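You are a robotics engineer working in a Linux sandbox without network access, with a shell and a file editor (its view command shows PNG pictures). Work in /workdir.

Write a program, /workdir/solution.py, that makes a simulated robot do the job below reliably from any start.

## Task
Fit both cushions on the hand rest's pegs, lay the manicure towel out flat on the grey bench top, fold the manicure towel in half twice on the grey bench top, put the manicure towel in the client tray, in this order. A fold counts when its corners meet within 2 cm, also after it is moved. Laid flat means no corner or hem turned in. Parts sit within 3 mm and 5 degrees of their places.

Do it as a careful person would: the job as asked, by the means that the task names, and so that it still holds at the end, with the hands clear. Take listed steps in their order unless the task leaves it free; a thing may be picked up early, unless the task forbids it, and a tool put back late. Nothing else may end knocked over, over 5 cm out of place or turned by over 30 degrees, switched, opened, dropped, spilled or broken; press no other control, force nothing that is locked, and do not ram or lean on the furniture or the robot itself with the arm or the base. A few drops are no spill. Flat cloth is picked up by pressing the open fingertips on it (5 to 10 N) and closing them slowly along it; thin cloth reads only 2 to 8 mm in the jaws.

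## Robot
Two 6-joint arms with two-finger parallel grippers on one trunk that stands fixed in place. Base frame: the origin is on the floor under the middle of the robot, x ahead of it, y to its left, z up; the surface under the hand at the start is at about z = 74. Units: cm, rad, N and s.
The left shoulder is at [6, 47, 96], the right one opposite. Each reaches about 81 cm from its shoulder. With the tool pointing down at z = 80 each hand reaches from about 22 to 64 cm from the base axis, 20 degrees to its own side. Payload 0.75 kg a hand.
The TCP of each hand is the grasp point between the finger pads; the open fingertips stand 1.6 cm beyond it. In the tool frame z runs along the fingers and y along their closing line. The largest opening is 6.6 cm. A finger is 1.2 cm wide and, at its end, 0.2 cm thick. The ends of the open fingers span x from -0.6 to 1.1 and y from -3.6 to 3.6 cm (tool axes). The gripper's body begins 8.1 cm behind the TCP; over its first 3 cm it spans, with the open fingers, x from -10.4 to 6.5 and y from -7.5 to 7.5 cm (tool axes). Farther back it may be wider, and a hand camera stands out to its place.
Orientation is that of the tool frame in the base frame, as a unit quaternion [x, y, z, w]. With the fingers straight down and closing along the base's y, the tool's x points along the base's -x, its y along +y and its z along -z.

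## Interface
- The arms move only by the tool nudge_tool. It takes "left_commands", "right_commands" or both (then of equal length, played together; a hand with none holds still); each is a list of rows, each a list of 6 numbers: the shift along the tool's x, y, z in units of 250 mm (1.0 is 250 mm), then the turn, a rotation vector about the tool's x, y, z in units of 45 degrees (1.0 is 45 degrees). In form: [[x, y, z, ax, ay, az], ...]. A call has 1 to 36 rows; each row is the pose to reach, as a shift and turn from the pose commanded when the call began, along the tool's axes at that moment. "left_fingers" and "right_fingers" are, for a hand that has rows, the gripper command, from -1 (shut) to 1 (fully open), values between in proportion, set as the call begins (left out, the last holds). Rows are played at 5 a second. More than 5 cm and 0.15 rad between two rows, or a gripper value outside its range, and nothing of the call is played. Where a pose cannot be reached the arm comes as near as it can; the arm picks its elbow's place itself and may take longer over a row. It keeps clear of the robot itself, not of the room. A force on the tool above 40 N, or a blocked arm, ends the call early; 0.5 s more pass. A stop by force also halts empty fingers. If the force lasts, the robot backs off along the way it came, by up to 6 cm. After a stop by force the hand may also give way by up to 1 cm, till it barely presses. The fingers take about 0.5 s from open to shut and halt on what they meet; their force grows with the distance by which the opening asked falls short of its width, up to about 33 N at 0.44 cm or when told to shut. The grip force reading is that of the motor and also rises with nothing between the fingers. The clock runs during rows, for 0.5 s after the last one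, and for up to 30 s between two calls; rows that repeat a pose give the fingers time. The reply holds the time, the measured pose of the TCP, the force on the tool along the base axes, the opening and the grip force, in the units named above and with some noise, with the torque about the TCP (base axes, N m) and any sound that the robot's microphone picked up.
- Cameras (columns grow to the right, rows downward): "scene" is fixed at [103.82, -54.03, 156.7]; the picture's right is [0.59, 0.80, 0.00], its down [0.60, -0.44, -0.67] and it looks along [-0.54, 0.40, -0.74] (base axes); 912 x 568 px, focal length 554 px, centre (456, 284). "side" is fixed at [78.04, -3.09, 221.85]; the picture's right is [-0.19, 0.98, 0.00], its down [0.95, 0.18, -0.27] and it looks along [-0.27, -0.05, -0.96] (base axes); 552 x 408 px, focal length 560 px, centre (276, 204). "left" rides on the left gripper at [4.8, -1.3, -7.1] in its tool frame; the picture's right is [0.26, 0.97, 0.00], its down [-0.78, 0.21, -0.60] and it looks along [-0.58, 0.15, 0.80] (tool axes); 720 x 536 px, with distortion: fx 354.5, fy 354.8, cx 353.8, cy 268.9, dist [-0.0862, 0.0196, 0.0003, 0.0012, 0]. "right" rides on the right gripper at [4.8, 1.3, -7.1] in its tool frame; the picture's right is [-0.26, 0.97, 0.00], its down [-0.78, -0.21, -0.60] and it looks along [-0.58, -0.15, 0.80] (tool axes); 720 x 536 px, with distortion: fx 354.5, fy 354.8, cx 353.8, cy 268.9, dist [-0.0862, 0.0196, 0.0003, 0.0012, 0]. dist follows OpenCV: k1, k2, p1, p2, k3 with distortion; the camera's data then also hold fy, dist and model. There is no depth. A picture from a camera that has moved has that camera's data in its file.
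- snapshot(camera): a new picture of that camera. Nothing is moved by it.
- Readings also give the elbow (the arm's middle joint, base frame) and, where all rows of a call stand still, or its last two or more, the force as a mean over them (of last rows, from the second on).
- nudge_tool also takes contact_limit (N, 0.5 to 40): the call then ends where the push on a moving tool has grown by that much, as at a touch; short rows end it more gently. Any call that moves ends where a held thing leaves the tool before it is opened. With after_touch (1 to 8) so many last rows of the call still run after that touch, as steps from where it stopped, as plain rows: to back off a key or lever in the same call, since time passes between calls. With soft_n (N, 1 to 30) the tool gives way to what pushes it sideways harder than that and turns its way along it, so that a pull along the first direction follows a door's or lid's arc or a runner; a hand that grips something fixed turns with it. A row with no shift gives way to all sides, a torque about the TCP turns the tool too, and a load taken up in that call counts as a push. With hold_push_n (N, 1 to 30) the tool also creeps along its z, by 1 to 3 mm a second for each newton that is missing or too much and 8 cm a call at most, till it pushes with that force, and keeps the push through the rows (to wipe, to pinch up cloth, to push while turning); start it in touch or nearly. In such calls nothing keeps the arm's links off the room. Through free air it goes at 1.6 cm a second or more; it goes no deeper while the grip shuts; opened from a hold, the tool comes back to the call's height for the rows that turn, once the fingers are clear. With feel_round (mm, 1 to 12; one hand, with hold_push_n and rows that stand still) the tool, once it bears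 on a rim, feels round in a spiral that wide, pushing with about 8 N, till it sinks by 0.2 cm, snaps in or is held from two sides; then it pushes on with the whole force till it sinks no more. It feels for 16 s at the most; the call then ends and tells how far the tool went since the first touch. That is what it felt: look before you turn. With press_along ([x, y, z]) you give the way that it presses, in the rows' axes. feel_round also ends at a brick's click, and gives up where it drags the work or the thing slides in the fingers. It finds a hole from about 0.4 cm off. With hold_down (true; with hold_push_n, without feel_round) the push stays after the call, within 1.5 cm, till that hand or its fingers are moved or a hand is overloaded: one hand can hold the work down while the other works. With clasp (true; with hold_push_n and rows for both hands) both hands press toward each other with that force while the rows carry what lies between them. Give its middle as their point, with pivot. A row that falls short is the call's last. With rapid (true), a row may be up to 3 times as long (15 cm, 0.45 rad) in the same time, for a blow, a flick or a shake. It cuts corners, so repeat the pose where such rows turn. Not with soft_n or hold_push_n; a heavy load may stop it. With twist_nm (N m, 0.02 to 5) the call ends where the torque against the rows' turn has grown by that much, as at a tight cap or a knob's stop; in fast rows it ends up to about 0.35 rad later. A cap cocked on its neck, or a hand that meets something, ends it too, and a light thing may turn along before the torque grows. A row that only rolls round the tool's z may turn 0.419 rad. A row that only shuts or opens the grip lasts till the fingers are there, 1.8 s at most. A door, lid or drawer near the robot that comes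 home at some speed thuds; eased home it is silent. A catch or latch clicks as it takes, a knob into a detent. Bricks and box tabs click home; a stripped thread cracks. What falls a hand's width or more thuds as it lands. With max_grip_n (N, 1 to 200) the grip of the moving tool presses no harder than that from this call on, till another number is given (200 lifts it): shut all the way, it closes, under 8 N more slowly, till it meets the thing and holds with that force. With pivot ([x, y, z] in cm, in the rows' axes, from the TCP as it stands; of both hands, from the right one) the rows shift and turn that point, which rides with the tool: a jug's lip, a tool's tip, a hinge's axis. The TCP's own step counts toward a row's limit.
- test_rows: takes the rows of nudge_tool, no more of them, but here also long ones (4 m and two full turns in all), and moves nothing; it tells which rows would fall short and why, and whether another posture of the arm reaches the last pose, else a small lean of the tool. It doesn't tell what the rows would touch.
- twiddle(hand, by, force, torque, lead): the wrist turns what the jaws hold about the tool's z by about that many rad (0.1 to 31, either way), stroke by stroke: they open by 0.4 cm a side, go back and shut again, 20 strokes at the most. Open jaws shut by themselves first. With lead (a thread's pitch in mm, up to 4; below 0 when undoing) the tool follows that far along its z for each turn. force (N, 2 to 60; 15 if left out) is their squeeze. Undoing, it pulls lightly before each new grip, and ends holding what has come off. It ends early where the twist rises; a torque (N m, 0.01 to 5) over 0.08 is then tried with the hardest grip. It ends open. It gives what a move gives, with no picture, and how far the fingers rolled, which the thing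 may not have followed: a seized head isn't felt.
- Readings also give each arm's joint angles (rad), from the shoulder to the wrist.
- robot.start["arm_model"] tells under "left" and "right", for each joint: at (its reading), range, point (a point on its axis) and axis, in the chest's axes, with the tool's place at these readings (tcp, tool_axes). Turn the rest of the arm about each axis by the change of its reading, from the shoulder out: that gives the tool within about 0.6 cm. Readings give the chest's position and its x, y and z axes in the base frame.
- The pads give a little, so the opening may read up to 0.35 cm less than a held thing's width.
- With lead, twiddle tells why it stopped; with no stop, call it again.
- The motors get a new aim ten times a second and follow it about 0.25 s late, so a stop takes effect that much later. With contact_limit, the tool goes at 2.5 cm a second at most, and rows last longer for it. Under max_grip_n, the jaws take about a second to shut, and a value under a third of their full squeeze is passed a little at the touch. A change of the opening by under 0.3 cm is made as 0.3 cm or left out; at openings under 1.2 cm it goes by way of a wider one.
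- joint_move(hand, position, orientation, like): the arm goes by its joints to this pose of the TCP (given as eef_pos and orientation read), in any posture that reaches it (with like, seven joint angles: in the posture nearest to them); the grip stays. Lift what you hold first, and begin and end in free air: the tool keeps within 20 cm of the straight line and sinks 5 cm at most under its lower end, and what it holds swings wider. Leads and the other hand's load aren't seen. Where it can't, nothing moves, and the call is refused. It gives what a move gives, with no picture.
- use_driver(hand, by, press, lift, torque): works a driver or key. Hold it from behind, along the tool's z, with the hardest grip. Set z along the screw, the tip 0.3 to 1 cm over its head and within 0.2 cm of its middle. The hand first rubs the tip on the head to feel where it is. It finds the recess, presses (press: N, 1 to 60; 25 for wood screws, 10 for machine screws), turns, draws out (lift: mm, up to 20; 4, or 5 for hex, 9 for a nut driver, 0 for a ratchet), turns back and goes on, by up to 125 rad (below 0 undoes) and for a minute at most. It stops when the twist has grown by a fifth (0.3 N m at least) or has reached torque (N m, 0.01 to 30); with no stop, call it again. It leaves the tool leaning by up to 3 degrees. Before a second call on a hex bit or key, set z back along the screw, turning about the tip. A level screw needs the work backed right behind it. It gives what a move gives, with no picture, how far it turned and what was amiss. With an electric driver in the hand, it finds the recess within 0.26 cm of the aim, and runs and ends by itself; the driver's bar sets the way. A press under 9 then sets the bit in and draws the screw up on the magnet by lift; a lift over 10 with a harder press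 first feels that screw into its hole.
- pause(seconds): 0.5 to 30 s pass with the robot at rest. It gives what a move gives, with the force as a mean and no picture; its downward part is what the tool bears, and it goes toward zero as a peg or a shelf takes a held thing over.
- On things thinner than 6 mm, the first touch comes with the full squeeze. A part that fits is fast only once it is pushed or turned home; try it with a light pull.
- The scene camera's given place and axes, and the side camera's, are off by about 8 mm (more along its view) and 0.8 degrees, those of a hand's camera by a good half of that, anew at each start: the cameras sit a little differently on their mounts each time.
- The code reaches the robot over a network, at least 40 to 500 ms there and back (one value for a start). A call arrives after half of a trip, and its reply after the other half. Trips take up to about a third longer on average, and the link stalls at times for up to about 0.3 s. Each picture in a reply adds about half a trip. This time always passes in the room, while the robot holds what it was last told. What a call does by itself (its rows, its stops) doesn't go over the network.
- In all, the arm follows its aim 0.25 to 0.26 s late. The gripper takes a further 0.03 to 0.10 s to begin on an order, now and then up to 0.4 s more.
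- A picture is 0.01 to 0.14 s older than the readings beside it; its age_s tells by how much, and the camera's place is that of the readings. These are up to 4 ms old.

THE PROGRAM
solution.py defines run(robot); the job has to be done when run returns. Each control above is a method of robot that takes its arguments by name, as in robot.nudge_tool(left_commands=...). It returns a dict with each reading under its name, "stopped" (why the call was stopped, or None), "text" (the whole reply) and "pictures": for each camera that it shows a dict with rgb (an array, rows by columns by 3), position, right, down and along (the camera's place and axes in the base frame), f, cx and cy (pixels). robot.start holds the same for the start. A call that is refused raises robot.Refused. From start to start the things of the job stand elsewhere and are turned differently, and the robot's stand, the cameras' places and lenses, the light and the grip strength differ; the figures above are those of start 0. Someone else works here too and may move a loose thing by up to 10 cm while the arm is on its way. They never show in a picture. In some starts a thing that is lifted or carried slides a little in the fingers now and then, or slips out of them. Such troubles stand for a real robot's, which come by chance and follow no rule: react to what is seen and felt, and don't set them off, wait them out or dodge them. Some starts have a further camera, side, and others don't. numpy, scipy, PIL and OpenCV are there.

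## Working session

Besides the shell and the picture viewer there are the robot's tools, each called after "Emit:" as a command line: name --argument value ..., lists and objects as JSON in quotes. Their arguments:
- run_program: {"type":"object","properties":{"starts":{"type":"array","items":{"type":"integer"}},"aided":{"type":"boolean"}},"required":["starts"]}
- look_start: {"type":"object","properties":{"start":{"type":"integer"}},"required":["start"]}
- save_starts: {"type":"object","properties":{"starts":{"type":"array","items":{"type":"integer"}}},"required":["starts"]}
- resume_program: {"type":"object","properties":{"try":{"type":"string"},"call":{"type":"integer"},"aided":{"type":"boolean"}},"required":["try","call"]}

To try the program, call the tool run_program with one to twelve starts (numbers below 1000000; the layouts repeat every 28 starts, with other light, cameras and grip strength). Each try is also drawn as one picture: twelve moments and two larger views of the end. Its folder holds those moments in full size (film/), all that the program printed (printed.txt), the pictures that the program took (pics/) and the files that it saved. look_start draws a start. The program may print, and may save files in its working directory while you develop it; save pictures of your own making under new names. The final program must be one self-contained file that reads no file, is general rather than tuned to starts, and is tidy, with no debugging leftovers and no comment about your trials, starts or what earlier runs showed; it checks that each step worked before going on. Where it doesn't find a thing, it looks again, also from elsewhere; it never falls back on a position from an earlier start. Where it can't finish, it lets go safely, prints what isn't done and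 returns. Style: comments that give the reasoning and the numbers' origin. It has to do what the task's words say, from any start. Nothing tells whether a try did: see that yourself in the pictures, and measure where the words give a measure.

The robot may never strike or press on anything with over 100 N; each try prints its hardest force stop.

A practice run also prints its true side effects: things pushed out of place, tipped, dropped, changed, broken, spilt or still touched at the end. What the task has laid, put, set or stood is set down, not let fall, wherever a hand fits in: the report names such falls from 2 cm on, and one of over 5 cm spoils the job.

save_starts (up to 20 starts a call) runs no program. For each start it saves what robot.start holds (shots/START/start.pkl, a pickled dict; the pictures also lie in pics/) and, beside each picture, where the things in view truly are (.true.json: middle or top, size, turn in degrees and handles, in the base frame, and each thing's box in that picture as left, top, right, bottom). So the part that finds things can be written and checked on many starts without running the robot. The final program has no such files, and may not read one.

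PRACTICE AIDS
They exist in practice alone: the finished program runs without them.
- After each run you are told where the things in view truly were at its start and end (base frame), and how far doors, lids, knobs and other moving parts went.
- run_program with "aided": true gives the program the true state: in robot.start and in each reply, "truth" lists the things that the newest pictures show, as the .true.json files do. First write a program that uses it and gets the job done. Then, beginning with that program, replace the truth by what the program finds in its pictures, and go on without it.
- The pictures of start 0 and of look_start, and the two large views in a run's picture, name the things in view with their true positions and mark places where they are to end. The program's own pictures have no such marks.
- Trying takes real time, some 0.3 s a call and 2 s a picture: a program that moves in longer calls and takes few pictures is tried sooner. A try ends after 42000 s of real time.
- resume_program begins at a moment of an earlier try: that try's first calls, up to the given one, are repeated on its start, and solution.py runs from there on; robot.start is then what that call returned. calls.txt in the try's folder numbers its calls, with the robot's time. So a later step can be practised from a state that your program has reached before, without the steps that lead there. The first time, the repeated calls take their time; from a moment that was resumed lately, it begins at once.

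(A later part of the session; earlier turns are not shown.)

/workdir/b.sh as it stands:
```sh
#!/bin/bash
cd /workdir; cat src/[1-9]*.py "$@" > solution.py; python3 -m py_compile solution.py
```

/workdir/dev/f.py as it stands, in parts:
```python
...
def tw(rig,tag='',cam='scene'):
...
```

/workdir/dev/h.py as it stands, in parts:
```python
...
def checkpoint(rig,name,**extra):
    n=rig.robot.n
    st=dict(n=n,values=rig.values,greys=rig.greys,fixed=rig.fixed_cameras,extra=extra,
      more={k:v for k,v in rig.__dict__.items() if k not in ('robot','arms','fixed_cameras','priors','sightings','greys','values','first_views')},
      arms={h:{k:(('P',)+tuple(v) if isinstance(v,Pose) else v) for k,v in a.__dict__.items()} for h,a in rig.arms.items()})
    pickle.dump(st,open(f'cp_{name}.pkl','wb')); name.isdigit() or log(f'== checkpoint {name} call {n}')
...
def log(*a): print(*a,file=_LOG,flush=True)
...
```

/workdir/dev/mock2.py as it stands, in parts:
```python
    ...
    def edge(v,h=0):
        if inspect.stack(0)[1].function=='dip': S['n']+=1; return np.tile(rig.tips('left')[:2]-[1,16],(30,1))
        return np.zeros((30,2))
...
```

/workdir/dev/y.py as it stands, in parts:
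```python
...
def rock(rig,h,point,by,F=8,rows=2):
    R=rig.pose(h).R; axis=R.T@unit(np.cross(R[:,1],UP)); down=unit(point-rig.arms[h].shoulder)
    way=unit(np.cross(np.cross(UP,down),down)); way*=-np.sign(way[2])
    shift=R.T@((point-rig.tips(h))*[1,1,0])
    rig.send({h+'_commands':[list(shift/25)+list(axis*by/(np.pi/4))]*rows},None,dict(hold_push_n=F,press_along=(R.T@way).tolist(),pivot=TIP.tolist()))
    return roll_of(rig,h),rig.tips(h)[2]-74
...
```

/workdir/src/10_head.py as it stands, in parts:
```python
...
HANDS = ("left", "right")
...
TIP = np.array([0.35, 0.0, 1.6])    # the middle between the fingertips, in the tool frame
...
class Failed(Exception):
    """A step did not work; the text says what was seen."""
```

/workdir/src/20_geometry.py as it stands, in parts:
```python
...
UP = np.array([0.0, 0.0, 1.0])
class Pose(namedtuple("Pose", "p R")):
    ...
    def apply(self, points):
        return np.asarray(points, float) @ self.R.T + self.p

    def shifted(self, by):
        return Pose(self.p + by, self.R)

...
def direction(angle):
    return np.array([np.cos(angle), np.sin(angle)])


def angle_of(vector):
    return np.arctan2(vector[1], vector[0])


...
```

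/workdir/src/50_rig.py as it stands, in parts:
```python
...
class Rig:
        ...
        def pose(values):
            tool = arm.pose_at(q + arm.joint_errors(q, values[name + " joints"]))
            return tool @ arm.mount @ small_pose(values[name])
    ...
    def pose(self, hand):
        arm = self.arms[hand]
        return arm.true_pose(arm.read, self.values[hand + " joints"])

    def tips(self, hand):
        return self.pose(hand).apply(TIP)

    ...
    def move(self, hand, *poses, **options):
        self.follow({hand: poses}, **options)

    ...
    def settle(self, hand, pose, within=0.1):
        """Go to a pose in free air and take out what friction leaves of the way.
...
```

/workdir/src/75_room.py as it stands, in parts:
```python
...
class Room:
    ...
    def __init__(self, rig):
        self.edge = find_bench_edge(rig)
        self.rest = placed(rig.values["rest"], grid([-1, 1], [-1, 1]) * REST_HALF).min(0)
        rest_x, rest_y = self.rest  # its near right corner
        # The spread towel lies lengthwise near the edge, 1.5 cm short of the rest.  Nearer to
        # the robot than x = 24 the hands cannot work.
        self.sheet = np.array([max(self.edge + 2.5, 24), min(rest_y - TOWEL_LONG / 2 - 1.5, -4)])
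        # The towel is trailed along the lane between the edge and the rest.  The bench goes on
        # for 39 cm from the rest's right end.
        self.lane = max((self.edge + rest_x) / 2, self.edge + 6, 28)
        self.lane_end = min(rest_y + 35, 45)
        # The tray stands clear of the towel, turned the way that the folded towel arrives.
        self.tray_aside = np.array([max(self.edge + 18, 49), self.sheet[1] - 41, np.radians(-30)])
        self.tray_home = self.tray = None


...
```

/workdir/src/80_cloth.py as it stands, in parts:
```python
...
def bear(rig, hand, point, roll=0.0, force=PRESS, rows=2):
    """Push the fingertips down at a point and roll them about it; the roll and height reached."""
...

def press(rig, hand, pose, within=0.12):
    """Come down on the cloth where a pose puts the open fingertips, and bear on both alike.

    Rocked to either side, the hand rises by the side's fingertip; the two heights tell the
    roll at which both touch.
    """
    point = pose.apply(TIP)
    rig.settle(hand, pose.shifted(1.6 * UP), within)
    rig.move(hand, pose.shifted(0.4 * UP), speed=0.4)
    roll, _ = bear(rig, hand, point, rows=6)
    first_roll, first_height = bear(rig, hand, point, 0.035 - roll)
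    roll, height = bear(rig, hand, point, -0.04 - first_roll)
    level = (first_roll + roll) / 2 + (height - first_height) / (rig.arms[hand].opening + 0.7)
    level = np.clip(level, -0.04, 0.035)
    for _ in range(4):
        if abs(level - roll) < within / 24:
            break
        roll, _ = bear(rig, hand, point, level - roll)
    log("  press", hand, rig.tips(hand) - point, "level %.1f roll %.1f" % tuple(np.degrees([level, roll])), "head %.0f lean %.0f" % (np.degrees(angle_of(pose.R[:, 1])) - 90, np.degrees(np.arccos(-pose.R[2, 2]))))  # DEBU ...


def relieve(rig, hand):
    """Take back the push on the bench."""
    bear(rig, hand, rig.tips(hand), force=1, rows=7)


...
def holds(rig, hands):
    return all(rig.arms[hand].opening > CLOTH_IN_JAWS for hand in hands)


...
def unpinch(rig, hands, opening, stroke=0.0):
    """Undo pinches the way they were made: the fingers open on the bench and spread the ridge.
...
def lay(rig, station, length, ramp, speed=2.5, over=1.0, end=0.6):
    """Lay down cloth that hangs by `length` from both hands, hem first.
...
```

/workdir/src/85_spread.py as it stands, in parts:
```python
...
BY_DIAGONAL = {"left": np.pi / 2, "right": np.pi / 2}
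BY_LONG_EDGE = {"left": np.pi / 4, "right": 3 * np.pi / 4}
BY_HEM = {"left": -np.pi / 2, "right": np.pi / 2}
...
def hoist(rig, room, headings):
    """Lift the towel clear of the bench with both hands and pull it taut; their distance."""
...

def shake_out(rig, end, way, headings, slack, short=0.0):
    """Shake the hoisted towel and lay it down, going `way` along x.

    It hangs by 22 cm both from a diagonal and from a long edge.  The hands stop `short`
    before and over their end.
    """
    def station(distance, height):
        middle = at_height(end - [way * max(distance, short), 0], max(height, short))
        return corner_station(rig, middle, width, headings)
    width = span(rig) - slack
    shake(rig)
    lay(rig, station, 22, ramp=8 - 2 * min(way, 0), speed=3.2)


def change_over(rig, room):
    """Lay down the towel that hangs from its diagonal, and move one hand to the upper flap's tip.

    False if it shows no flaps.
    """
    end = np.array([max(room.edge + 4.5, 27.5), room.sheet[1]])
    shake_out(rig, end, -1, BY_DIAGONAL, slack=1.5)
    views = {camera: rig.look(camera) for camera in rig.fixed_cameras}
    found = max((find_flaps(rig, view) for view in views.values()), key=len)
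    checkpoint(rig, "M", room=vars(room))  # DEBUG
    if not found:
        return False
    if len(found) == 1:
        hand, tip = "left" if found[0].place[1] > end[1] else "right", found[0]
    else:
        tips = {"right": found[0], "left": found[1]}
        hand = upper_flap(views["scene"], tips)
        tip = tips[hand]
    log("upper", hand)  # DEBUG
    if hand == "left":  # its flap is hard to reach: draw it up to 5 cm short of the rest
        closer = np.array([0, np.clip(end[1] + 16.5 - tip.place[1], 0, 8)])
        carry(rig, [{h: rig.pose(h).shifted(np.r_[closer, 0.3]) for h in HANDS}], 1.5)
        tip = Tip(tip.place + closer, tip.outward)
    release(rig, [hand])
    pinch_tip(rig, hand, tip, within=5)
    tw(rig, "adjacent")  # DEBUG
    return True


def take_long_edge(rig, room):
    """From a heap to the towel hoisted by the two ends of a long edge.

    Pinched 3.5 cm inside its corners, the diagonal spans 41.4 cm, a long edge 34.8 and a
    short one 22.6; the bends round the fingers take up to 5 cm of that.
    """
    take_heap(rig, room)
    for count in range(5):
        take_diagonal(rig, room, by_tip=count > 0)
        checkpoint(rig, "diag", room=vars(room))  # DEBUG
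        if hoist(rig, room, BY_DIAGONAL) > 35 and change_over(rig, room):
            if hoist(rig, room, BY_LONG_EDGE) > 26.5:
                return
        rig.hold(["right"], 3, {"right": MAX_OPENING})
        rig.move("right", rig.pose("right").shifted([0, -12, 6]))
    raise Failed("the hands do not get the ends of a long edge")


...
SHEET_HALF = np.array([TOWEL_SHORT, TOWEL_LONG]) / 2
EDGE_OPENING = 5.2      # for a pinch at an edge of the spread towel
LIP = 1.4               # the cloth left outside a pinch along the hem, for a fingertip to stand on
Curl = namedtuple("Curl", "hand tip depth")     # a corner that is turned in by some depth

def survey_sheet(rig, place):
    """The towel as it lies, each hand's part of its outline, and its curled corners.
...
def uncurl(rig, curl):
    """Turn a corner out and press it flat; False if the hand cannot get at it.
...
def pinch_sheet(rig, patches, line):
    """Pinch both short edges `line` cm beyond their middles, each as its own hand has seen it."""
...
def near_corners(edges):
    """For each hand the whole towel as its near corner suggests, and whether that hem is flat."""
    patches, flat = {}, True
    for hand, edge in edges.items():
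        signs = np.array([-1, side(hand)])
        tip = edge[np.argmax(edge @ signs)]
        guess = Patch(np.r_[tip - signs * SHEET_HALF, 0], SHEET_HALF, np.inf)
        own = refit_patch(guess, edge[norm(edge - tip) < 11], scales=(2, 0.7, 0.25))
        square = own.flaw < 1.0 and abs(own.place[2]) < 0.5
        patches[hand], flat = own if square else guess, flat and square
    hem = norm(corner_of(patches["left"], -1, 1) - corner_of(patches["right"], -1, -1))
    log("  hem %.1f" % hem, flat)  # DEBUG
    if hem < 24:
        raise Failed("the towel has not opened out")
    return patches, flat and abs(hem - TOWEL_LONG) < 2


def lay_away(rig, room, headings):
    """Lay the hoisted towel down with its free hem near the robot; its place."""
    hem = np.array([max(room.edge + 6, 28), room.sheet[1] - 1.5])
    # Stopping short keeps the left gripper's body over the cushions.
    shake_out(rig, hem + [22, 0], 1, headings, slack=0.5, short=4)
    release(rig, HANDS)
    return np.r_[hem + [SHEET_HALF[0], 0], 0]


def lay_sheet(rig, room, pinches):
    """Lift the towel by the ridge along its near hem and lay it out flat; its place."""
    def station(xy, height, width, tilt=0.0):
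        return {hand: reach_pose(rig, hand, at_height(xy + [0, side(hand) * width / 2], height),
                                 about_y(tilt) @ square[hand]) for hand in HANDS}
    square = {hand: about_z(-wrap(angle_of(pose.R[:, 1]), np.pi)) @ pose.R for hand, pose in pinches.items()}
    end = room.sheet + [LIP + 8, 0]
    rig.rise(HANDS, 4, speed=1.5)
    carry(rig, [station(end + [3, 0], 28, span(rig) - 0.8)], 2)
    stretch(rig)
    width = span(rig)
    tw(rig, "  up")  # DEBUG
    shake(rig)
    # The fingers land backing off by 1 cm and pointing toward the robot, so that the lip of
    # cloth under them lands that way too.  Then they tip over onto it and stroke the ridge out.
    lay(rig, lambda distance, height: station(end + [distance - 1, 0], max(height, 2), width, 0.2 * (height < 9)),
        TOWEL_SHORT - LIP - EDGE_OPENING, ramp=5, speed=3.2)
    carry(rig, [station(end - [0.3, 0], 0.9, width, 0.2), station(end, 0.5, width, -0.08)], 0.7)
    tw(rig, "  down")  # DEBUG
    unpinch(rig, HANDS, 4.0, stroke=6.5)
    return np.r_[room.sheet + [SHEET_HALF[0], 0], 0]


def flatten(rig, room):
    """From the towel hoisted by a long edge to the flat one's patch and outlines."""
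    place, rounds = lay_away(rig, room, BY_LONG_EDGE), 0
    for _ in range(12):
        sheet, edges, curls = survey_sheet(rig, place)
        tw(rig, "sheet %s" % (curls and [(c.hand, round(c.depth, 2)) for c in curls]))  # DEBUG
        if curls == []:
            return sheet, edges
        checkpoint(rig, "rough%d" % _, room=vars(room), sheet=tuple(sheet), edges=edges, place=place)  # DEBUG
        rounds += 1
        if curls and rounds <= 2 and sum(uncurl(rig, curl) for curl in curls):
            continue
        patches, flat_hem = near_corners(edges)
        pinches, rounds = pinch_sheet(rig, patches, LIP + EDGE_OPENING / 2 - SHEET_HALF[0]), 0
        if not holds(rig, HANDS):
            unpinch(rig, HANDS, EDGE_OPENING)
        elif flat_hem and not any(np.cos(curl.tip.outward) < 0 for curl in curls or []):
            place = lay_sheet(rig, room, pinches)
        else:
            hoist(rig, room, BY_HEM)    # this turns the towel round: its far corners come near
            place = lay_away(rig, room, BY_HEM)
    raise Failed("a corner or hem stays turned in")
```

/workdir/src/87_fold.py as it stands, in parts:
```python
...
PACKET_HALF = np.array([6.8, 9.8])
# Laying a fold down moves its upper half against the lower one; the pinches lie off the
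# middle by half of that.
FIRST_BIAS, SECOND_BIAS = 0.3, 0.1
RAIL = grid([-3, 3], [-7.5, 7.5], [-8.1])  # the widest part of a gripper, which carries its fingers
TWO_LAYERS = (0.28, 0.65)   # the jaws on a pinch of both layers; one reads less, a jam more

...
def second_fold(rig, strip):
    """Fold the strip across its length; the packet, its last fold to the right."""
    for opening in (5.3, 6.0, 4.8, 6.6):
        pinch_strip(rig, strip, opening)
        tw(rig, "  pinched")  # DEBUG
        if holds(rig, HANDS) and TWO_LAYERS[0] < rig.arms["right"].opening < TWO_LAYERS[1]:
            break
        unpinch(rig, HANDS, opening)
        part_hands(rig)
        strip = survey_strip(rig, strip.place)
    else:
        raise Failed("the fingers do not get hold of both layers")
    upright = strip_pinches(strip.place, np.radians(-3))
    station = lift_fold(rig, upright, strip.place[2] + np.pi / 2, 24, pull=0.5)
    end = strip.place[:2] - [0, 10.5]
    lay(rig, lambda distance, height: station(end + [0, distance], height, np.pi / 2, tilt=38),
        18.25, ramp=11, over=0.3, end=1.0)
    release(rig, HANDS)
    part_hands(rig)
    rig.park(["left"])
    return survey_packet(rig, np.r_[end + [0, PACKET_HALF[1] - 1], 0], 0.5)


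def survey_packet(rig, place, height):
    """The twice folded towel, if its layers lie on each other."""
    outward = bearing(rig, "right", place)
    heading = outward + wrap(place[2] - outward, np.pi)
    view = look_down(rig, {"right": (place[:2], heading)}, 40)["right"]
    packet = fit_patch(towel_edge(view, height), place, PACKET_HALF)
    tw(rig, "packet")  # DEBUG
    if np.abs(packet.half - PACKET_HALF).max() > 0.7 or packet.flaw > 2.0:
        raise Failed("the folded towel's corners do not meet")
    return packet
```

```bash
cd /workdir && cp -r src old/src_079 && python3 - <<'E'
import re
def sub(f,a,b):
    s=open(f).read(); assert s.count(a)==1,(f,a,s.count(a)); open(f,'w').write(s.replace(a,b))
f='src/85_spread.py'
sub(f,'''def shake_out(rig, end, way, headings, slack, short=0.0):
    """Shake the hoisted towel and lay it down, going `way` along x.

    It hangs by 22 cm both from a diagonal and from a long edge.  The hands stop `short`
    before and over their end.
    """''','''def shake_out(rig, length, end, way, headings, slack, short=0.0):
    """Shake the hoisted towel, which hangs by `length`, and lay it down, going `way` along x.

    The hands stop `short` before and over their end.
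    """''')
sub(f,"lay(rig, station, 22, ramp=8 - 2 * min(way, 0), speed=3.2)","lay(rig, station, length, ramp=8 - 2 * min(way, 0), speed=3.2)")
sub(f,"shake_out(rig, end, -1, BY_DIAGONAL, slack=1.5)","shake_out(rig, 22, end, -1, BY_DIAGONAL, slack=1.5)")
sub(f,"shake_out(rig, hem + [22, 0], 1, headings, slack=0.5, short=4)","shake_out(rig, HEM_HANG + 1, hem + [22, 0], 1, headings, slack=0.5, short=4)")
sub(f,"hoist(rig, room, BY_DIAGONAL) > 35 and","hoist(rig, room, BY_DIAGONAL) > 39 and")
sub(f,"""    Pinched 3.5 cm inside its corners, the diagonal spans 41.4 cm, a long edge 34.8 and a
    short one 22.6; the bends round the fingers take up to 5 cm of that.""","""    Pinched 3.5 cm inside its corners, the diagonal spans 41.4 cm, a long edge 34.8 and a
    short one 22.6; along an edge the bends round the fingers take up to 5 cm of that.""")
sub(f,"""Curl = namedtuple""","""HEM_HANG = 22.6         # from such a pinch to the far hem; part of the ridge hangs out of the jaws
Curl = namedtuple""")
sub(f,"TOWEL_SHORT - LIP - EDGE_OPENING, ramp=5, speed=3.2)","HEM_HANG, ramp=7, speed=3.2)")
sub(f,"square = own.flaw < 1.0 and abs(own.place[2]) < 0.5","square = own.flaw < 1.4 and abs(own.place[2]) < 0.5    # a small curl leaves room to pinch")
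s=open(f).read(); i=s.index('def flatten(')
s=s[:i]+'''def flatten(rig, room):
    """From the towel hoisted by a long edge to the flat one's patch and outlines.

    A corner or hem that lies under the towel can stay so however often it is laid.  Then the
    towel is turned round, which also turns it over and brings that part on top.
    """
    place, neat_lays = lay_away(rig, room, BY_LONG_EDGE), 0
    for _ in range(8):
        sheet, edges, curls = survey_sheet(rig, place)
        tw(rig, "sheet %s" % (curls and [(c.hand, round(c.depth, 2)) for c in curls]))  # DEBUG
        checkpoint(rig, "rough%d" % _, room=vars(room), sheet=tuple(sheet), edges=edges, place=place)  # DEBUG
        if curls and sum(uncurl(rig, curl) for curl in curls):
            sheet, edges, curls = survey_sheet(rig, place)
            tw(rig, "sheet %s" % (curls and [(c.hand, round(c.depth, 2)) for c in curls]))  # DEBUG
        if curls == []:
            return sheet, edges
        patches, flat_hem = near_corners(edges)
        pinches = pinch_sheet(rig, patches, LIP + EDGE_OPENING / 2 - SHEET_HALF[0])
        if not holds(rig, HANDS):
            unpinch(rig, HANDS, EDGE_OPENING)
        elif flat_hem and neat_lays < (1 if curls else 2):
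            place, neat_lays = lay_sheet(rig, room, pinches), neat_lays + 1
        else:
            hoist(rig, room, BY_HEM)
            place, neat_lays = lay_away(rig, room, BY_HEM), 0
    raise Failed("a corner or hem stays turned in")


'''
open(f,'w').write(s)
f='src/75_room.py'
sub(f,"max(self.edge + 2.5, 24)","max(self.edge + 2.5, 25.5)")
sub(f,"the robot than x = 24 the hands cannot work.","the robot than x = 25.5 the hands cannot work.")
f='src/87_fold.py'
sub(f,"FIRST_BIAS, SECOND_BIAS = 0.3, 0.1","FIRST_BIAS, SECOND_BIAS = 0.55, 0.42")
sub(f,"""# Laying a fold down moves its upper half against the lower one; the pinches lie off the
# middle by half of that.""","""# Laying a fold down, and what is done with it later, moves its upper half against the lower
# one by about 1 cm; the pinches lie off the middle by half of that.""")
sub(f,"TWO_LAYERS = (0.28, 0.65)","TWO_LAYERS = (0.305, 0.65)")
sub(f,"""        if holds(rig, HANDS) and TWO_LAYERS[0] < rig.arms["right"].opening < TWO_LAYERS[1]:""",
"""        left, right = (rig.arms[hand].opening for hand in HANDS)
        if min(left, right) > TWO_LAYERS[0] and right < TWO_LAYERS[1]:""")
sub(f,"""{"right": (place[:2], heading)}, 40)["right"]""","""{"right": (place[:2] - 2 * direction(heading), heading)}, 42)["right"]""")
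f='src/80_cloth.py'
s=open(f).read(); i=s.index('def press('); j=s.index('def relieve(')
s=s[:i]+'''def rock(rig, hand, point, roll):
    """The roll at which both fingertips touch, and the one at which the hand is left.

    Rocked to either side, the hand rises by that side's fingertip; the two heights tell.
    """
    first_roll, first_height = bear(rig, hand, point, 0.035 - roll)
    roll, height = bear(rig, hand, point, -0.04 - first_roll)
    level = (first_roll + roll) / 2 + (height - first_height) / (rig.arms[hand].opening + 0.7)
    return np.clip(level, -0.04, 0.035), roll


def press(rig, hand, pose, within=0.12):
    """Come down on the cloth where a pose puts the open fingertips, and bear on both alike."""
    point = pose.apply(TIP)
    rig.settle(hand, pose.shifted(1.6 * UP), within)
    rig.move(hand, pose.shifted(0.4 * UP), speed=0.4)
    level, roll = rock(rig, hand, point, bear(rig, hand, point, rows=6)[0])
    if abs(level) > 0.02:   # more than the calibration mostly leaves: the hand may have slid
        again, roll = rock(rig, hand, point, roll)
        log("  rocked %.1f %.1f" % tuple(np.degrees([level, again])))  # DEBUG
        level = min(level, again, key=abs)
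    for _ in range(4):
        if abs(level - roll) < within / 24:
            break
        roll, _ = bear(rig, hand, point, level - roll)
    log("  press", hand, rig.tips(hand) - point, "level %.1f roll %.1f" % tuple(np.degrees([level, roll])), "head %.0f lean %.0f" % (np.degrees(angle_of(pose.R[:, 1])) - 90, np.degrees(np.arccos(-pose.R[2, 2]))))  # DEBUG


'''+s[j:]
open(f,'w').write(s)
E
grep -n "^HANDS" src/*.py; cat dev/mock2.py | head -60; cat src/70_cushions.py
```

```text
src/10_head.py:13:HANDS = ("left", "right")
# scripted kinematic check of the whole towel pipeline over the layouts
import sys,os,pickle,glob,json,numpy as np,cv2,inspect,time
from scipy.spatial.transform import Rotation as Ro
os.makedirs('/tmp/mock',exist_ok=True); os.chdir('/tmp/mock')
src=''.join(open(f).read() for f in sorted(glob.glob('/workdir/src/[1-9]*.py')))
def one(s,upper,verbose=False,curly=False):
    G={'__name__':'sol'}; exec(compile(src,'solution.py','exec'),G); globals().update({k:v for k,v in G.items() if k[0]!='_'})
    st=pickle.load(open(f'/workdir/shots/{s}/start.pkl','rb')); T={}
    for f in glob.glob(f'/workdir/shots/{s}/pics/*.true.json'):
        for t in json.load(open(f))['things']: T[t['name']]=t
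    mid=lambda t:np.array(t.get('centre',t.get('middle'))[:2]); 
    rest=np.r_[mid(T['hand rest']),np.pi/2]; x0=round(rest[0]-25)
    T.setdefault('client tray',dict(centre=[x0+20,rest[1]-34.5-33],yaw=20))
    yk=[k for k in T['client tray'] if 'yaw' in k or 'turn' in k][0]
    S=dict(tray=np.r_[mid(T['client tray']),wrap(np.radians(T['client tray'][yk]),np.pi)],heap=mid(T['manicure towel']),n=0); notes={}
    def note(k,v):
        st_=[f.function for f in inspect.stack(0) if f.filename=='solution.py' and f.function not in('send','play','follow','move','travel','carry','do_towel','spread','<lambda>','<dictcomp>','hold')]
        k=k+' '+'<'.join(st_[:3]); notes[k]=min(notes.get(k,9),v)
    class M:
        Refused=type('Refused',(Exception,),{})
        def __init__(s):
            s.start=st; s.t=0; s.n=0; s.op={'left':6.6,'right':6.6}; s.arm={h:Arm(h,st) for h in s.op}; s.cmd={h:s.arm[h].read for h in s.op}; s.shut={}
        def reply(s):
            r=dict(time=s.t,stopped=None,text='')
            for h in s.op: r.update({h+'_eef_pos':s.cmd[h].p.tolist(),h+'_orientation':Ro.from_matrix(s.cmd[h].R).as_quat().tolist(),h+'_opening':max(s.op[h],.45),h+'_wrist_force':[0,0,0]})
            return r
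        def nudge_tool(s,**a):
            s.n+=1; P={}
            for h in s.op:
                rows=a.get(h+'_commands')
                if rows is None: continue
                assert 1<=len(rows)<=36; r=np.array([[0]*6]+rows,float); k=3 if a.get('rapid') else 1
                assert np.linalg.norm(np.diff(r[:,:3],axis=0),axis=1).max()*25<=5*k,('row shift',h)
                Rs=Ro.from_rotvec(r[:,3:]*np.pi/4); assert (Rs[:-1].inv()*Rs[1:]).magnitude().max()<=.15*k,('row turn',h)
                P[h]=[s.cmd[h]@Pose(x[:3]*25,R.as_matrix()) for x,R in zip(r[1:],Rs[1:])]; n=len(rows)
                if h+'_fingers' in a: s.op[h]=(a[h+'_fingers']+1)*3.3
                q=np.array([s.arm[h].joints(p) for p in [s.cmd[h]]+P[h]])
                if abs(np.diff(q,axis=0)).max()>.5: note('jump '+h,-abs(np.diff(q,axis=0)).max())
                s.cmd[h]=P[h][-1]
                for p in P[h][::2]+P[h][-1:]:
                    e=s.arm[h].ease(p); pts=p.apply(hand_points(s.op[h])); cross=np.r_[grid([-3,0,3],np.linspace(-7.5,7.5,7),[-8.1]),grid(np.linspace(-10.4,6.5,8),[-3,0,3],[-8.1]),hand_points(s.op[h])[56:]]; c=box_distance(flat_pose(rest).inverse().apply(p.apply(cross)),[8.8,2.6,8.6]).min()
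                    if e<-0.05: note('ease '+h,e)
                    if c<.7: note('rest '+h,c)
                    if pts[:,0].max()>x0+56: note('wall '+h,x0+58-pts[:,0].max())
                    if p.p[0]<21.5: note('trunk '+h,p.p[0]-22)
                    if p.apply(cross[:45])[:,2].min()<75: note('bench '+h,p.apply(cross[:45])[:,2].min()-74)
            for i in range(0,n,2):
                a_,b_=(P[h][i] if h in P else s.cmd[h] for h in HANDS)
                if norm(a_.p-b_.p)<30:
                    box=grid(np.linspace(-10.4,6.5,6),np.linspace(-7.5,7.5,5),[-8.1,-12]); d=box_distance((a_.inverse()@b_).apply(box)-[-1.95,0,-12],[8.45,7.5,4]).min()
                    if d<0.1: note('hands',d)
            s.t+=.2*n+.8; return s.reply()
        def snapshot(s,camera): s.t+=.4; return dict(s.reply(),pictures={camera:None})
    m=M(); rig=Rig(m)
    for h in HANDS: rig.values[h+' joints']*=0
    rig.values['rest']=rest
    class V: camera='scene'
    G['Rig'].look=lambda self,c:(m.snapshot(c),V)[1]
    G.update(log=(print if verbose else lambda *a:print(*a) if 'strip at' in str(a[0]) else 0),tw=lambda *a:0,checkpoint=lambda *a,**k:0,start_over=lambda *a:1/0)
    G['find_bench_edge']=lambda rig:x0
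# ---------------------------------------------------------------- the cushions

GRIP_HEIGHT = 1.3       # fingertips over a cushion's underside: on its straight sides
HELD_WIDTH = (3.6, 5.4)     # what the jaws read on a cushion; it gives by about 0.9
CUSHION_HALF = (CUSHION[0] / 2, CUSHION[1] / 2)
CARRY_HEIGHT = PLATE_TOP + PEG_HEIGHT + GRIP_HEIGHT + 2.0
SEATS = (1, -1)         # the far one first, so that the hand need not reach over a cushion

HELD_BIAS = 0.13        # a squeezed cushion's outline puts it this much too near the camera
# The holes catch the pegs from about 1.5 mm off: aim at the middle, then on rings that far apart.
PECKS = [np.zeros(2)] * 2 + [radius * direction(2 * np.pi * (k * 3 % count) / count)
                             for radius, count in ((0.15, 7), (0.3, 10)) for k in range(count)]

# How far a pose may differ from the guess: shift, turn, and the share of the width.
STANDING = np.array([5.0, 5.0, 0.3, 0.01, 0.01, 0.5, 0.01])
HELD = np.array([0.6, 0.2, 0.3, 0.01, 0.06, 0.03, 0.2])     # it can slide and swing in the jaws
SEATED = np.array([0.5, 0.5, 1.0, 0.05, 0.1, 0.05, 0.01])


def rest_obstacle(rig, height=PLATE_TOP + CUSHION[2]):
    return rig.values["rest"], REST_HALF, height


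def seat_pose(rig, seat):
    """Where a cushion's underside belongs; seat +1 is the one farther from the left arm."""
    middle, along = seat_frame(rig)
    return Pose(middle + np.r_[seat * SEAT_OFFSET * direction(along), 0], about_z(along))


def spot_cushions(rig, view, seated):
    """Rough places of the loose cushions in a view, best seen first."""
    places = []
    for contour, points, area in sorted(blobs(view, "cushion", CUSHION[2] / 2), key=lambda b: -b[2]):
        raised = view.on_plane(contour, PLATE_TOP + CUSHION[2] / 2).mean(0)
        if area > 18 and all(norm(raised - seat_pose(rig, s).p[:2]) > 3 for s in seated):
            places.append(oblong(points)[0])
    return places


def nearest_green(view, cushion):
    """The green patch that is nearest to where a cushion would show, in a list if there is one."""
    target = tuple(view.pixels(cushion.apply([0, 0, CUSHION[2] / 2]))[0])
    contours = [c for c in view.contours("cushion") if len(c) > 100]
    return sorted(contours, key=lambda c: cv2.pointPolygonTest(c.astype(np.float32), target, True))[-1:]


def fit_cushion_outline(view, guess, spread, others=()):
    """A cushion's pose from its outline near a guess, and the misfit in pixels.

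    Edge points that may belong to other cushions, given by their poses, are left out.
    """
    points = view.edge_points("cushion", nearest_green(view, guess))
    for pose in others:
        points = points[outline_misfit(CUSHION_SHAPE, view.pose.inverse() @ pose, points, 9) > 6]
    if len(points) < 40:
        return guess, np.inf
    in_camera = view.pose.inverse() @ guess

    def misfit(values, scale):
        change = values["change"]
        shape = [CUSHION_SHAPE[0] * [1, 1 + change[6], 1]]
        return outline_misfit(shape, in_camera @ small_pose(change[:6]), points, scale)
    values = {"change": np.zeros(7)}
    robust_fit([(["change"], misfit)], values, {"change": (0, spread)}, (25, 6, 2))
    return guess @ small_pose(values["change"][:6]), np.percentile(np.abs(misfit(values, 2)), 65)


def measure_standing(view, guess):
    """The pose of the cushion that stands near a guess, whose turn may be far off."""
    guesses = [guess] + [flat_pose(oblong(view.on_plane(c, CUSHION[2] / 2))[0])
                         for c in nearest_green(view, guess)]
    for turn in (0, np.pi / 3, -np.pi / 3):
        for start in guesses:
            pose, misfit = fit_cushion_outline(view, start @ flat_pose([0, 0, turn], 0), STANDING)
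            if misfit < 2.5 and abs(pose.p[2] - BENCH_Z) < 0.8:
                return flat_pose([*pose.p[:2], angle_of(pose.R[:, 0])], pose.p[2])
    raise Failed("no upright cushion is where it was seen")


def measure_held(rig, view, held, seated):
    """The held cushion's pose in the tool frame."""
    if rig.arms["left"].opening < HELD_WIDTH[0]:
        raise Failed("the cushion has slipped out of the fingers")
    tool = rig.pose("left")
    pose, misfit = fit_cushion_outline(view, tool @ held, HELD, [seat_pose(rig, s) for s in seated])
    if misfit > 8:
        raise Failed("the cushion is not to be seen in the fingers")
    return tool.inverse() @ pose


def plan_cushion_grip(rig, cushion, seat, obstacles):
    """The grip that suits both a cushion's place and its seat: score, tool pose, held pose."""
    arm, options = rig.arms["left"], []
    for turn in (0, np.pi):
        turned = cushion @ flat_pose([0, 0, turn], 0)
        for lean in np.radians([20, 10, 30, 0, 40]):
            held = tip_pose(GRIP_HEIGHT * UP, tool_axes(0, lean)).inverse()
            grip, seated = turned @ held.inverse(), seat_pose(rig, seat) @ held.inverse()
            ease = min(arm.ease(pose.shifted(lift * UP))
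                       for pose, lift in ((grip, 0), (grip, 11), (seated, 0), (seated, 5)))
            room = clearance(grip, MAX_OPENING, obstacles)
            options.append((min(ease, 0.6) + min(room, 1.5) / 2 - 0.3 * abs(lean - 0.33)
                            - 9 * (ease < 0), grip, held))
    return max(options, key=lambda option: option[0])


def grip_cushion(rig, grip):
    """From over a cushion, come down round it and shut the jaws."""
    rig.settle("left", grip.shifted(3.0 * UP), 0.15)
    rig.move("left", grip, speed=1.0)
    rig.settle("left", grip, 0.15)
    rig.grip("left", 0)
    if not HELD_WIDTH[0] < rig.arms["left"].opening < HELD_WIDTH[1]:
        raise Failed(f"the jaws closed to {rig.arms['left'].opening} cm, not on the cushion")


def pick_cushion(rig, seat, seated):
    """Find a loose cushion and grip it; its pose in the tool frame."""
    places = next(filter(None, (spot_cushions(rig, v, seated) for v in views_from_anywhere(rig))), None)
    if places is None:
        raise Failed("no loose cushion is to be seen")
    rest = rest_obstacle(rig, PLATE_TOP + (CUSHION[2] if seated else PEG_HEIGHT))
    choices = [(flat_pose(place), [rest] + [(p, CUSHION_HALF, CUSHION[2]) for p in places if p is not place])
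               for place in places]
    cushion, obstacles = max(choices, key=lambda c: plan_cushion_grip(rig, c[0], seat, c[1])[0])
    rig.rise(["left"], 12)
    heading = angle_of(cushion.p - rig.arms["left"].shoulder)
    rig.travel({"left": rig.gaze("left", cushion.p + 2 * UP, heading, 0, 26)},
               grips={"left": MAX_OPENING})
    # Each look is closer than the last, and shows whether somebody has moved it meanwhile.
    for lift in (9.0, 3.4, None):
        before, cushion = cushion, measure_standing(rig.look("left"), cushion)
        score, grip, held = plan_cushion_grip(rig, cushion, seat, obstacles)
        if score < -5:
            raise Failed("the cushion is out of reach")
        if lift is not None:
            rig.travel({"left": grip.shifted(lift * UP)})
    if norm(cushion.p - before.p) > 1.5:
        raise Failed("the cushion has been moved")
    grip_cushion(rig, grip)
    return held


def peck(rig, home):
    """Lower the held cushion onto the pegs with a few newtons; whether it went over them.

    Nothing slides while it bears, so the loose rest is not dragged.
    """
    rig.settle("left", home.shifted((PEG_HEIGHT + 1.0) * UP), 0.25)
    rig.settle("left", home.shifted((PEG_HEIGHT + 0.4) * UP), 0.08)
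    over = rig.pose("left").p - home.p  # DEBUG
    rig.move("left", home.shifted(-0.2 * UP), speed=0.35, pressing=True)
    down = rig.pose("left").p - home.p  # DEBUG
    if PEG_HEIGHT - 0.45 < rig.pose("left").p[2] - home.p[2] < PEG_HEIGHT - 0.05:
        # The pegs' chamfers have caught the holes' rims: a wiggle breaks the friction there.
        rig.play({"left": [Pose(home.p - 0.4 * UP, about_z(turn) @ home.R)
                           for turn in np.repeat([0.04, -0.04, 0.04, -0.04, 0], 2)]}, pressing=True)
    log("  over", over, "down", down, "then", rig.pose("left").p - home.p, rig.robot.n, rig.arms["left"].force)  # DEBUG
    return rig.pose("left").p[2] - home.p[2] < PEG_HEIGHT - 0.45


def push_on_pegs(rig, seat, held, seated):
    """Carry the held cushion over its pegs, find them and press it home."""
    rig.rise(["left"], GRIP_HEIGHT + 1.2, speed=1.0)
    held = measure_held(rig, rig.look("left"), held, [])
    rig.rise(["left"], CARRY_HEIGHT + (CUSHION[2] - PEG_HEIGHT if seated else 0))
    over = seat_pose(rig, seat) @ held.inverse()
    rig.travel({"left": over.shifted((rig.pose("left").p[2] - over.p[2]) * UP)})
    for count, offset in enumerate(PECKS):
        target = seat_pose(rig, seat) @ flat_pose([*(offset - [HELD_BIAS, 0]), 0], 0)
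        rig.move("left", (target @ held.inverse()).shifted((PEG_HEIGHT + 1.0) * UP), speed=1.5)
        if count % 3 == 0:
            view = rig.look("left")
            held = measure_held(rig, view, held, seated)
            offsets = [rest_offset(rig, v) or 0 for v in (view, rig.look("scene"))]
            log("rest offsets", offsets)  # DEBUG
            if max(offsets) > 0.9:
                raise Failed("the hand rest has been moved")
        home = target @ held.inverse()
        if not peck(rig, home):
            continue
        # The arm gives by 1 cm for 5 to 15 N, by its posture.
        rig.play({"left": [home.shifted(-depth * UP) for depth in (0.6, 0.9, 1.2, 1.2, 1.2, 0.7, 0.2)]},
                 pressing=True)
        held = measure_held(rig, rig.look("left"), held, seated)
        gap = (rig.pose("left") @ held).p[2] - target.p[2]
        log("in grip", (rig.pose("left") @ held).p - target.p, "pecks", count + 1)  # DEBUG
        if gap < -0.8:
            raise Failed("the hand rest is not under the cushion")
        if gap < 0.5:
            return
    raise Failed("the cushion does not go onto its pegs")


def fit_cushion(rig, seat, seated):
    """Fit one cushion, or else set it down again where it was taken from."""
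    held = pick_cushion(rig, seat, seated)
    taken_at = rig.pose("left")
    try:
        push_on_pegs(rig, seat, held, seated)
    except Failed:
        if rig.arms["left"].opening > HELD_WIDTH[0]:
            rig.rise(["left"], CARRY_HEIGHT + CUSHION[2], speed=1.5)
            rig.travel({"left": taken_at.shifted((rig.pose("left").p[2] - taken_at.p[2]) * UP)})
            rig.move("left", taken_at, speed=1.0)
        raise
    finally:
        rig.grip("left", MAX_OPENING)
        rig.rise(["left"], 14, speed=1.5)


def view_rest(rig):
    """The left hand's views of the rest, along it and from the side."""
    middle, along = seat_frame(rig)
    rig.rise(["left"], 14)
    views = []
    for heading in (along, along + np.pi / 2):
        poses = (rig.gaze("left", middle, heading, np.radians(lean), 26) for lean in (10, 20, 0, 30))
        pose = max(poses, key=lambda p: min(rig.arms["left"].ease(p), 0.5) - 9 * (p.p[0] < 22))
        rig.travel({"left": pose}, grips={"left": MAX_OPENING})
        views.append(rig.look("left"))
    return views


def seated_cushions(rig):
    """The seats that bear a cushion within the task's 3 mm and 5 degrees."""
    views = view_rest(rig)
    if not track_rest(rig, views):
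        rig.park(["left"])
        rig.values["rest"] = find_rest(views_from_anywhere(rig))
        views = view_rest(rig)
        if not track_rest(rig, views):
            raise Failed("the hand rest's outline is not to be made out")
    seated = []
    for seat in SEATS:
        pose, misfit = fit_cushion_outline(views[-1], seat_pose(rig, seat), SEATED,
                                           [seat_pose(rig, -seat)])
        off = seat_pose(rig, seat).inverse() @ pose
        log("seat", seat, off.p, np.degrees(rotvec(off.R)), misfit)  # DEBUG
        # On its pegs it cannot be aside, so only height and tilt are judged closely.
        if misfit < 4 and norm(off.p[:2]) < 1.0 and off.p[2] < 0.3 and norm(rotvec(off.R)) < 0.087:
            seated.append(seat)
    return seated


def fit_cushions(rig):
    seated = []
    for _ in range(7):
        try:
            fit_cushion(rig, next(s for s in SEATS if s not in seated), seated)
        except Failed as trouble:
            print("Trying again:", trouble)
        seated = seated_cushions(rig)
        if len(seated) == len(SEATS):
            return
    raise Failed(f"only {len(seated)} of the two cushions could be fitted")
```

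```bash
cd /workdir && sed -n 60,120p dev/mock2.py; time python3 dev/mock2.py 0l 14lc 7l 1 2>&1 | cut -c1-200
```

```text
    G['find_bench_edge']=lambda rig:x0
    G['spot_tray']=lambda v:S['tray']; G['measure_tray']=lambda v,p:S['tray'].copy()
    tr=G['tray_route']
    def tray_route(rig,tray,goal,cloth): r=tr(rig,tray,goal,cloth); S['tray']=goal.copy(); return r
    G['tray_route']=tray_route
    def spots(v,mg):
        if inspect.stack(0)[2].function=='pinch_heap' and inspect.stack(0)[1].frame.f_locals['hand']=='right': h=S['heap']; S['heap']=np.array([room.lane,-4]); return h+grid([-4,0,4],[-4,0,4])
        return S['heap']+grid([-4,0,4],[-4,0,4])
    G['towel_spots']=spots
    def edge(v,h=0):
        if inspect.stack(0)[1].function=='dip': S['n']+=1; return np.tile(rig.tips('left')[:2]-[1,16],(30,1))
        return np.zeros((30,2))
    G['gap_under']=lambda v,t:rig.tips('left')[2]-74-[22,31,39,43,43][S['n']]; G['near_corners']=lambda e:({h:Patch(S['pl'],SHEET_HALF,0) for h in HANDS},S['k']!=1 or not curly); G['towel_edge']=edge; G['find_tip']=lambda p,n,w:n; G['fit_patch']=lambda p,pl,h,**k:Patch(np.array(pl),np.array(h),0)
    G['find_flaps']=lambda rig,v:[Tip((rig.tips('left')+rig.tips('right'))[:2]/2+[20.5,8.5*side(h)],.18*side(h)) for h in HANDS[::-1]]; G['upper_flap']=lambda *a:upper
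    S['w']=[40.5,34,36,36,36,36]
    def stretch(rig):
        by=S['w'].pop(0)-span(rig); way=unit(rig.tips("left")-rig.tips("right")); carry(rig,[{h:rig.pose(h).shifted(side(h)*by/2*way) for h in HANDS}],.3)
    G['stretch']=stretch
    S['k']=0
    def survey_sheet(rig,place):
        sh,ed=G['survey_patch'](rig,place,SHEET_HALF,30,.2); S['k']+=1; S['pl']=place
        cu=[Curl(h,Tip(corner_of(sh,x,side(h)),np.arctan2(side(h),x)),1.2) for h in HANDS for x in (-1,1)]
        return sh,ed,[None,cu,cu[1:2],None,[],[]][S['k']-1] if curly else [None,[]][S['k']-1]
    G['survey_sheet']=survey_sheet
    un=G['uncurl']
    def uncurl(rig,c):
        r=un(rig,c)
        if not r: note('no uncurl %s %.0f'%(c.hand,np.degrees(c.tip.outward)),0)
        return r
    G['uncurl']=uncurl
    rig.park(); room=Room(rig); t0=time.process_time()
    try: G['put_tray_back'](rig,room,G['do_towel'](rig,room)); rig.park(); res='ok'
    except ZeroDivisionError as e: res='FAILED '+repr(e.__context__)+' '+'<'.join(f.name for f in __import__('traceback').extract_tb(e.__context__.__traceback__)[::-1][:4])
    print(s,upper,'x0',x0,'yb %.0f'%(rest[1]-34.5),res,'sim %.0f calls %d cpu %.0f'%(m.t,m.n,time.process_time()-t0))
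    for k,v in notes.items(): print('     %.2f'%v,k)
for a in sys.argv[1:]:
    one(int(a.rstrip('lvc')),'left' if 'l' in a else 'right','v' in a,'c' in a)
  strip at [34.8 -4.1] ease 0.16 lean 20
0 left x0 34 yb -10 ok sim 582 calls 288 cpu 2
     0.53 rest left press<pinch_sheet<first_fold
     0.04 hands settle<press<pinch_strip
     0.06 hands press<pinch_strip<second_fold
     -0.59 ease left part_hands<second_fold
     -0.38 ease left park<second_fold
  strip at [33. -4.] ease 0.26 lean 15
14 left x0 14 yb -5 ok sim 771 calls 391 cpu 3
     -1.40 trunk left lay<shake_out<lay_away
     -1.70 trunk right lay<shake_out<lay_away
     0.07 rest left lay_sheet<flatten
  strip at [31.8 -5.3] ease 0.22 lean 5
7 left x0 19 yb -10 ok sim 573 calls 275 cpu 2
     -1.18 trunk left lay<shake_out<lay_away
     -1.70 trunk right lay<shake_out<lay_away
     0.45 rest left lay_sheet<flatten
     -0.10 hands press<pinch_strip<second_fold
     -0.34 ease left part_hands<second_fold
     -0.12 ease left park<second_fold
  strip at [30.2 -5.5] ease 0.11 lean -5
1 right x0 24 yb -15 ok sim 562 calls 266 cpu 2
     -0.20 ease left bear<press<pinch_strip
     -0.22 ease left bear<rock<press
     -0.23 ease right bear<press<pinch_strip
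     -0.26 ease right bear<rock<press
     -0.07 ease left pinch_strip<second_fold
     -0.14 ease right pinch_strip<second_fold
     -0.14 ease right bear<relieve<hover
     -0.07 ease left shut<pinch_strip<second_fold
     -0.45 ease left lay<second_fold
     -0.45 ease left release<second_fold
real	0m10.266s
user	0m10.111s
sys	0m0.178s
```

```bash
cd /workdir && sed -i 's/hem = np.array(\[max(room.edge + 6, 28), room.sheet\[1\] - 1.5\])/hem = np.array([max(room.edge + 6, 29.5), room.sheet[1] - 1.5])/' src/85_spread.py && python3 dev/mock2.py 14lc 7l 3 | cut -c1-120 | grep -v "ease" && ./b.sh dev/h.py dev/f.py
```

```text
14 left x0 14 yb -5 ok sim 771 calls 391 cpu 3
     0.06 rest left lay_sheet<flatten
7 left x0 19 yb -10 ok sim 573 calls 275 cpu 2
     0.44 rest left lay_sheet<flatten
     -0.10 hands press<pinch_strip<second_fold
3 right x0 24 yb -15 ok sim 565 calls 266 cpu 2
```

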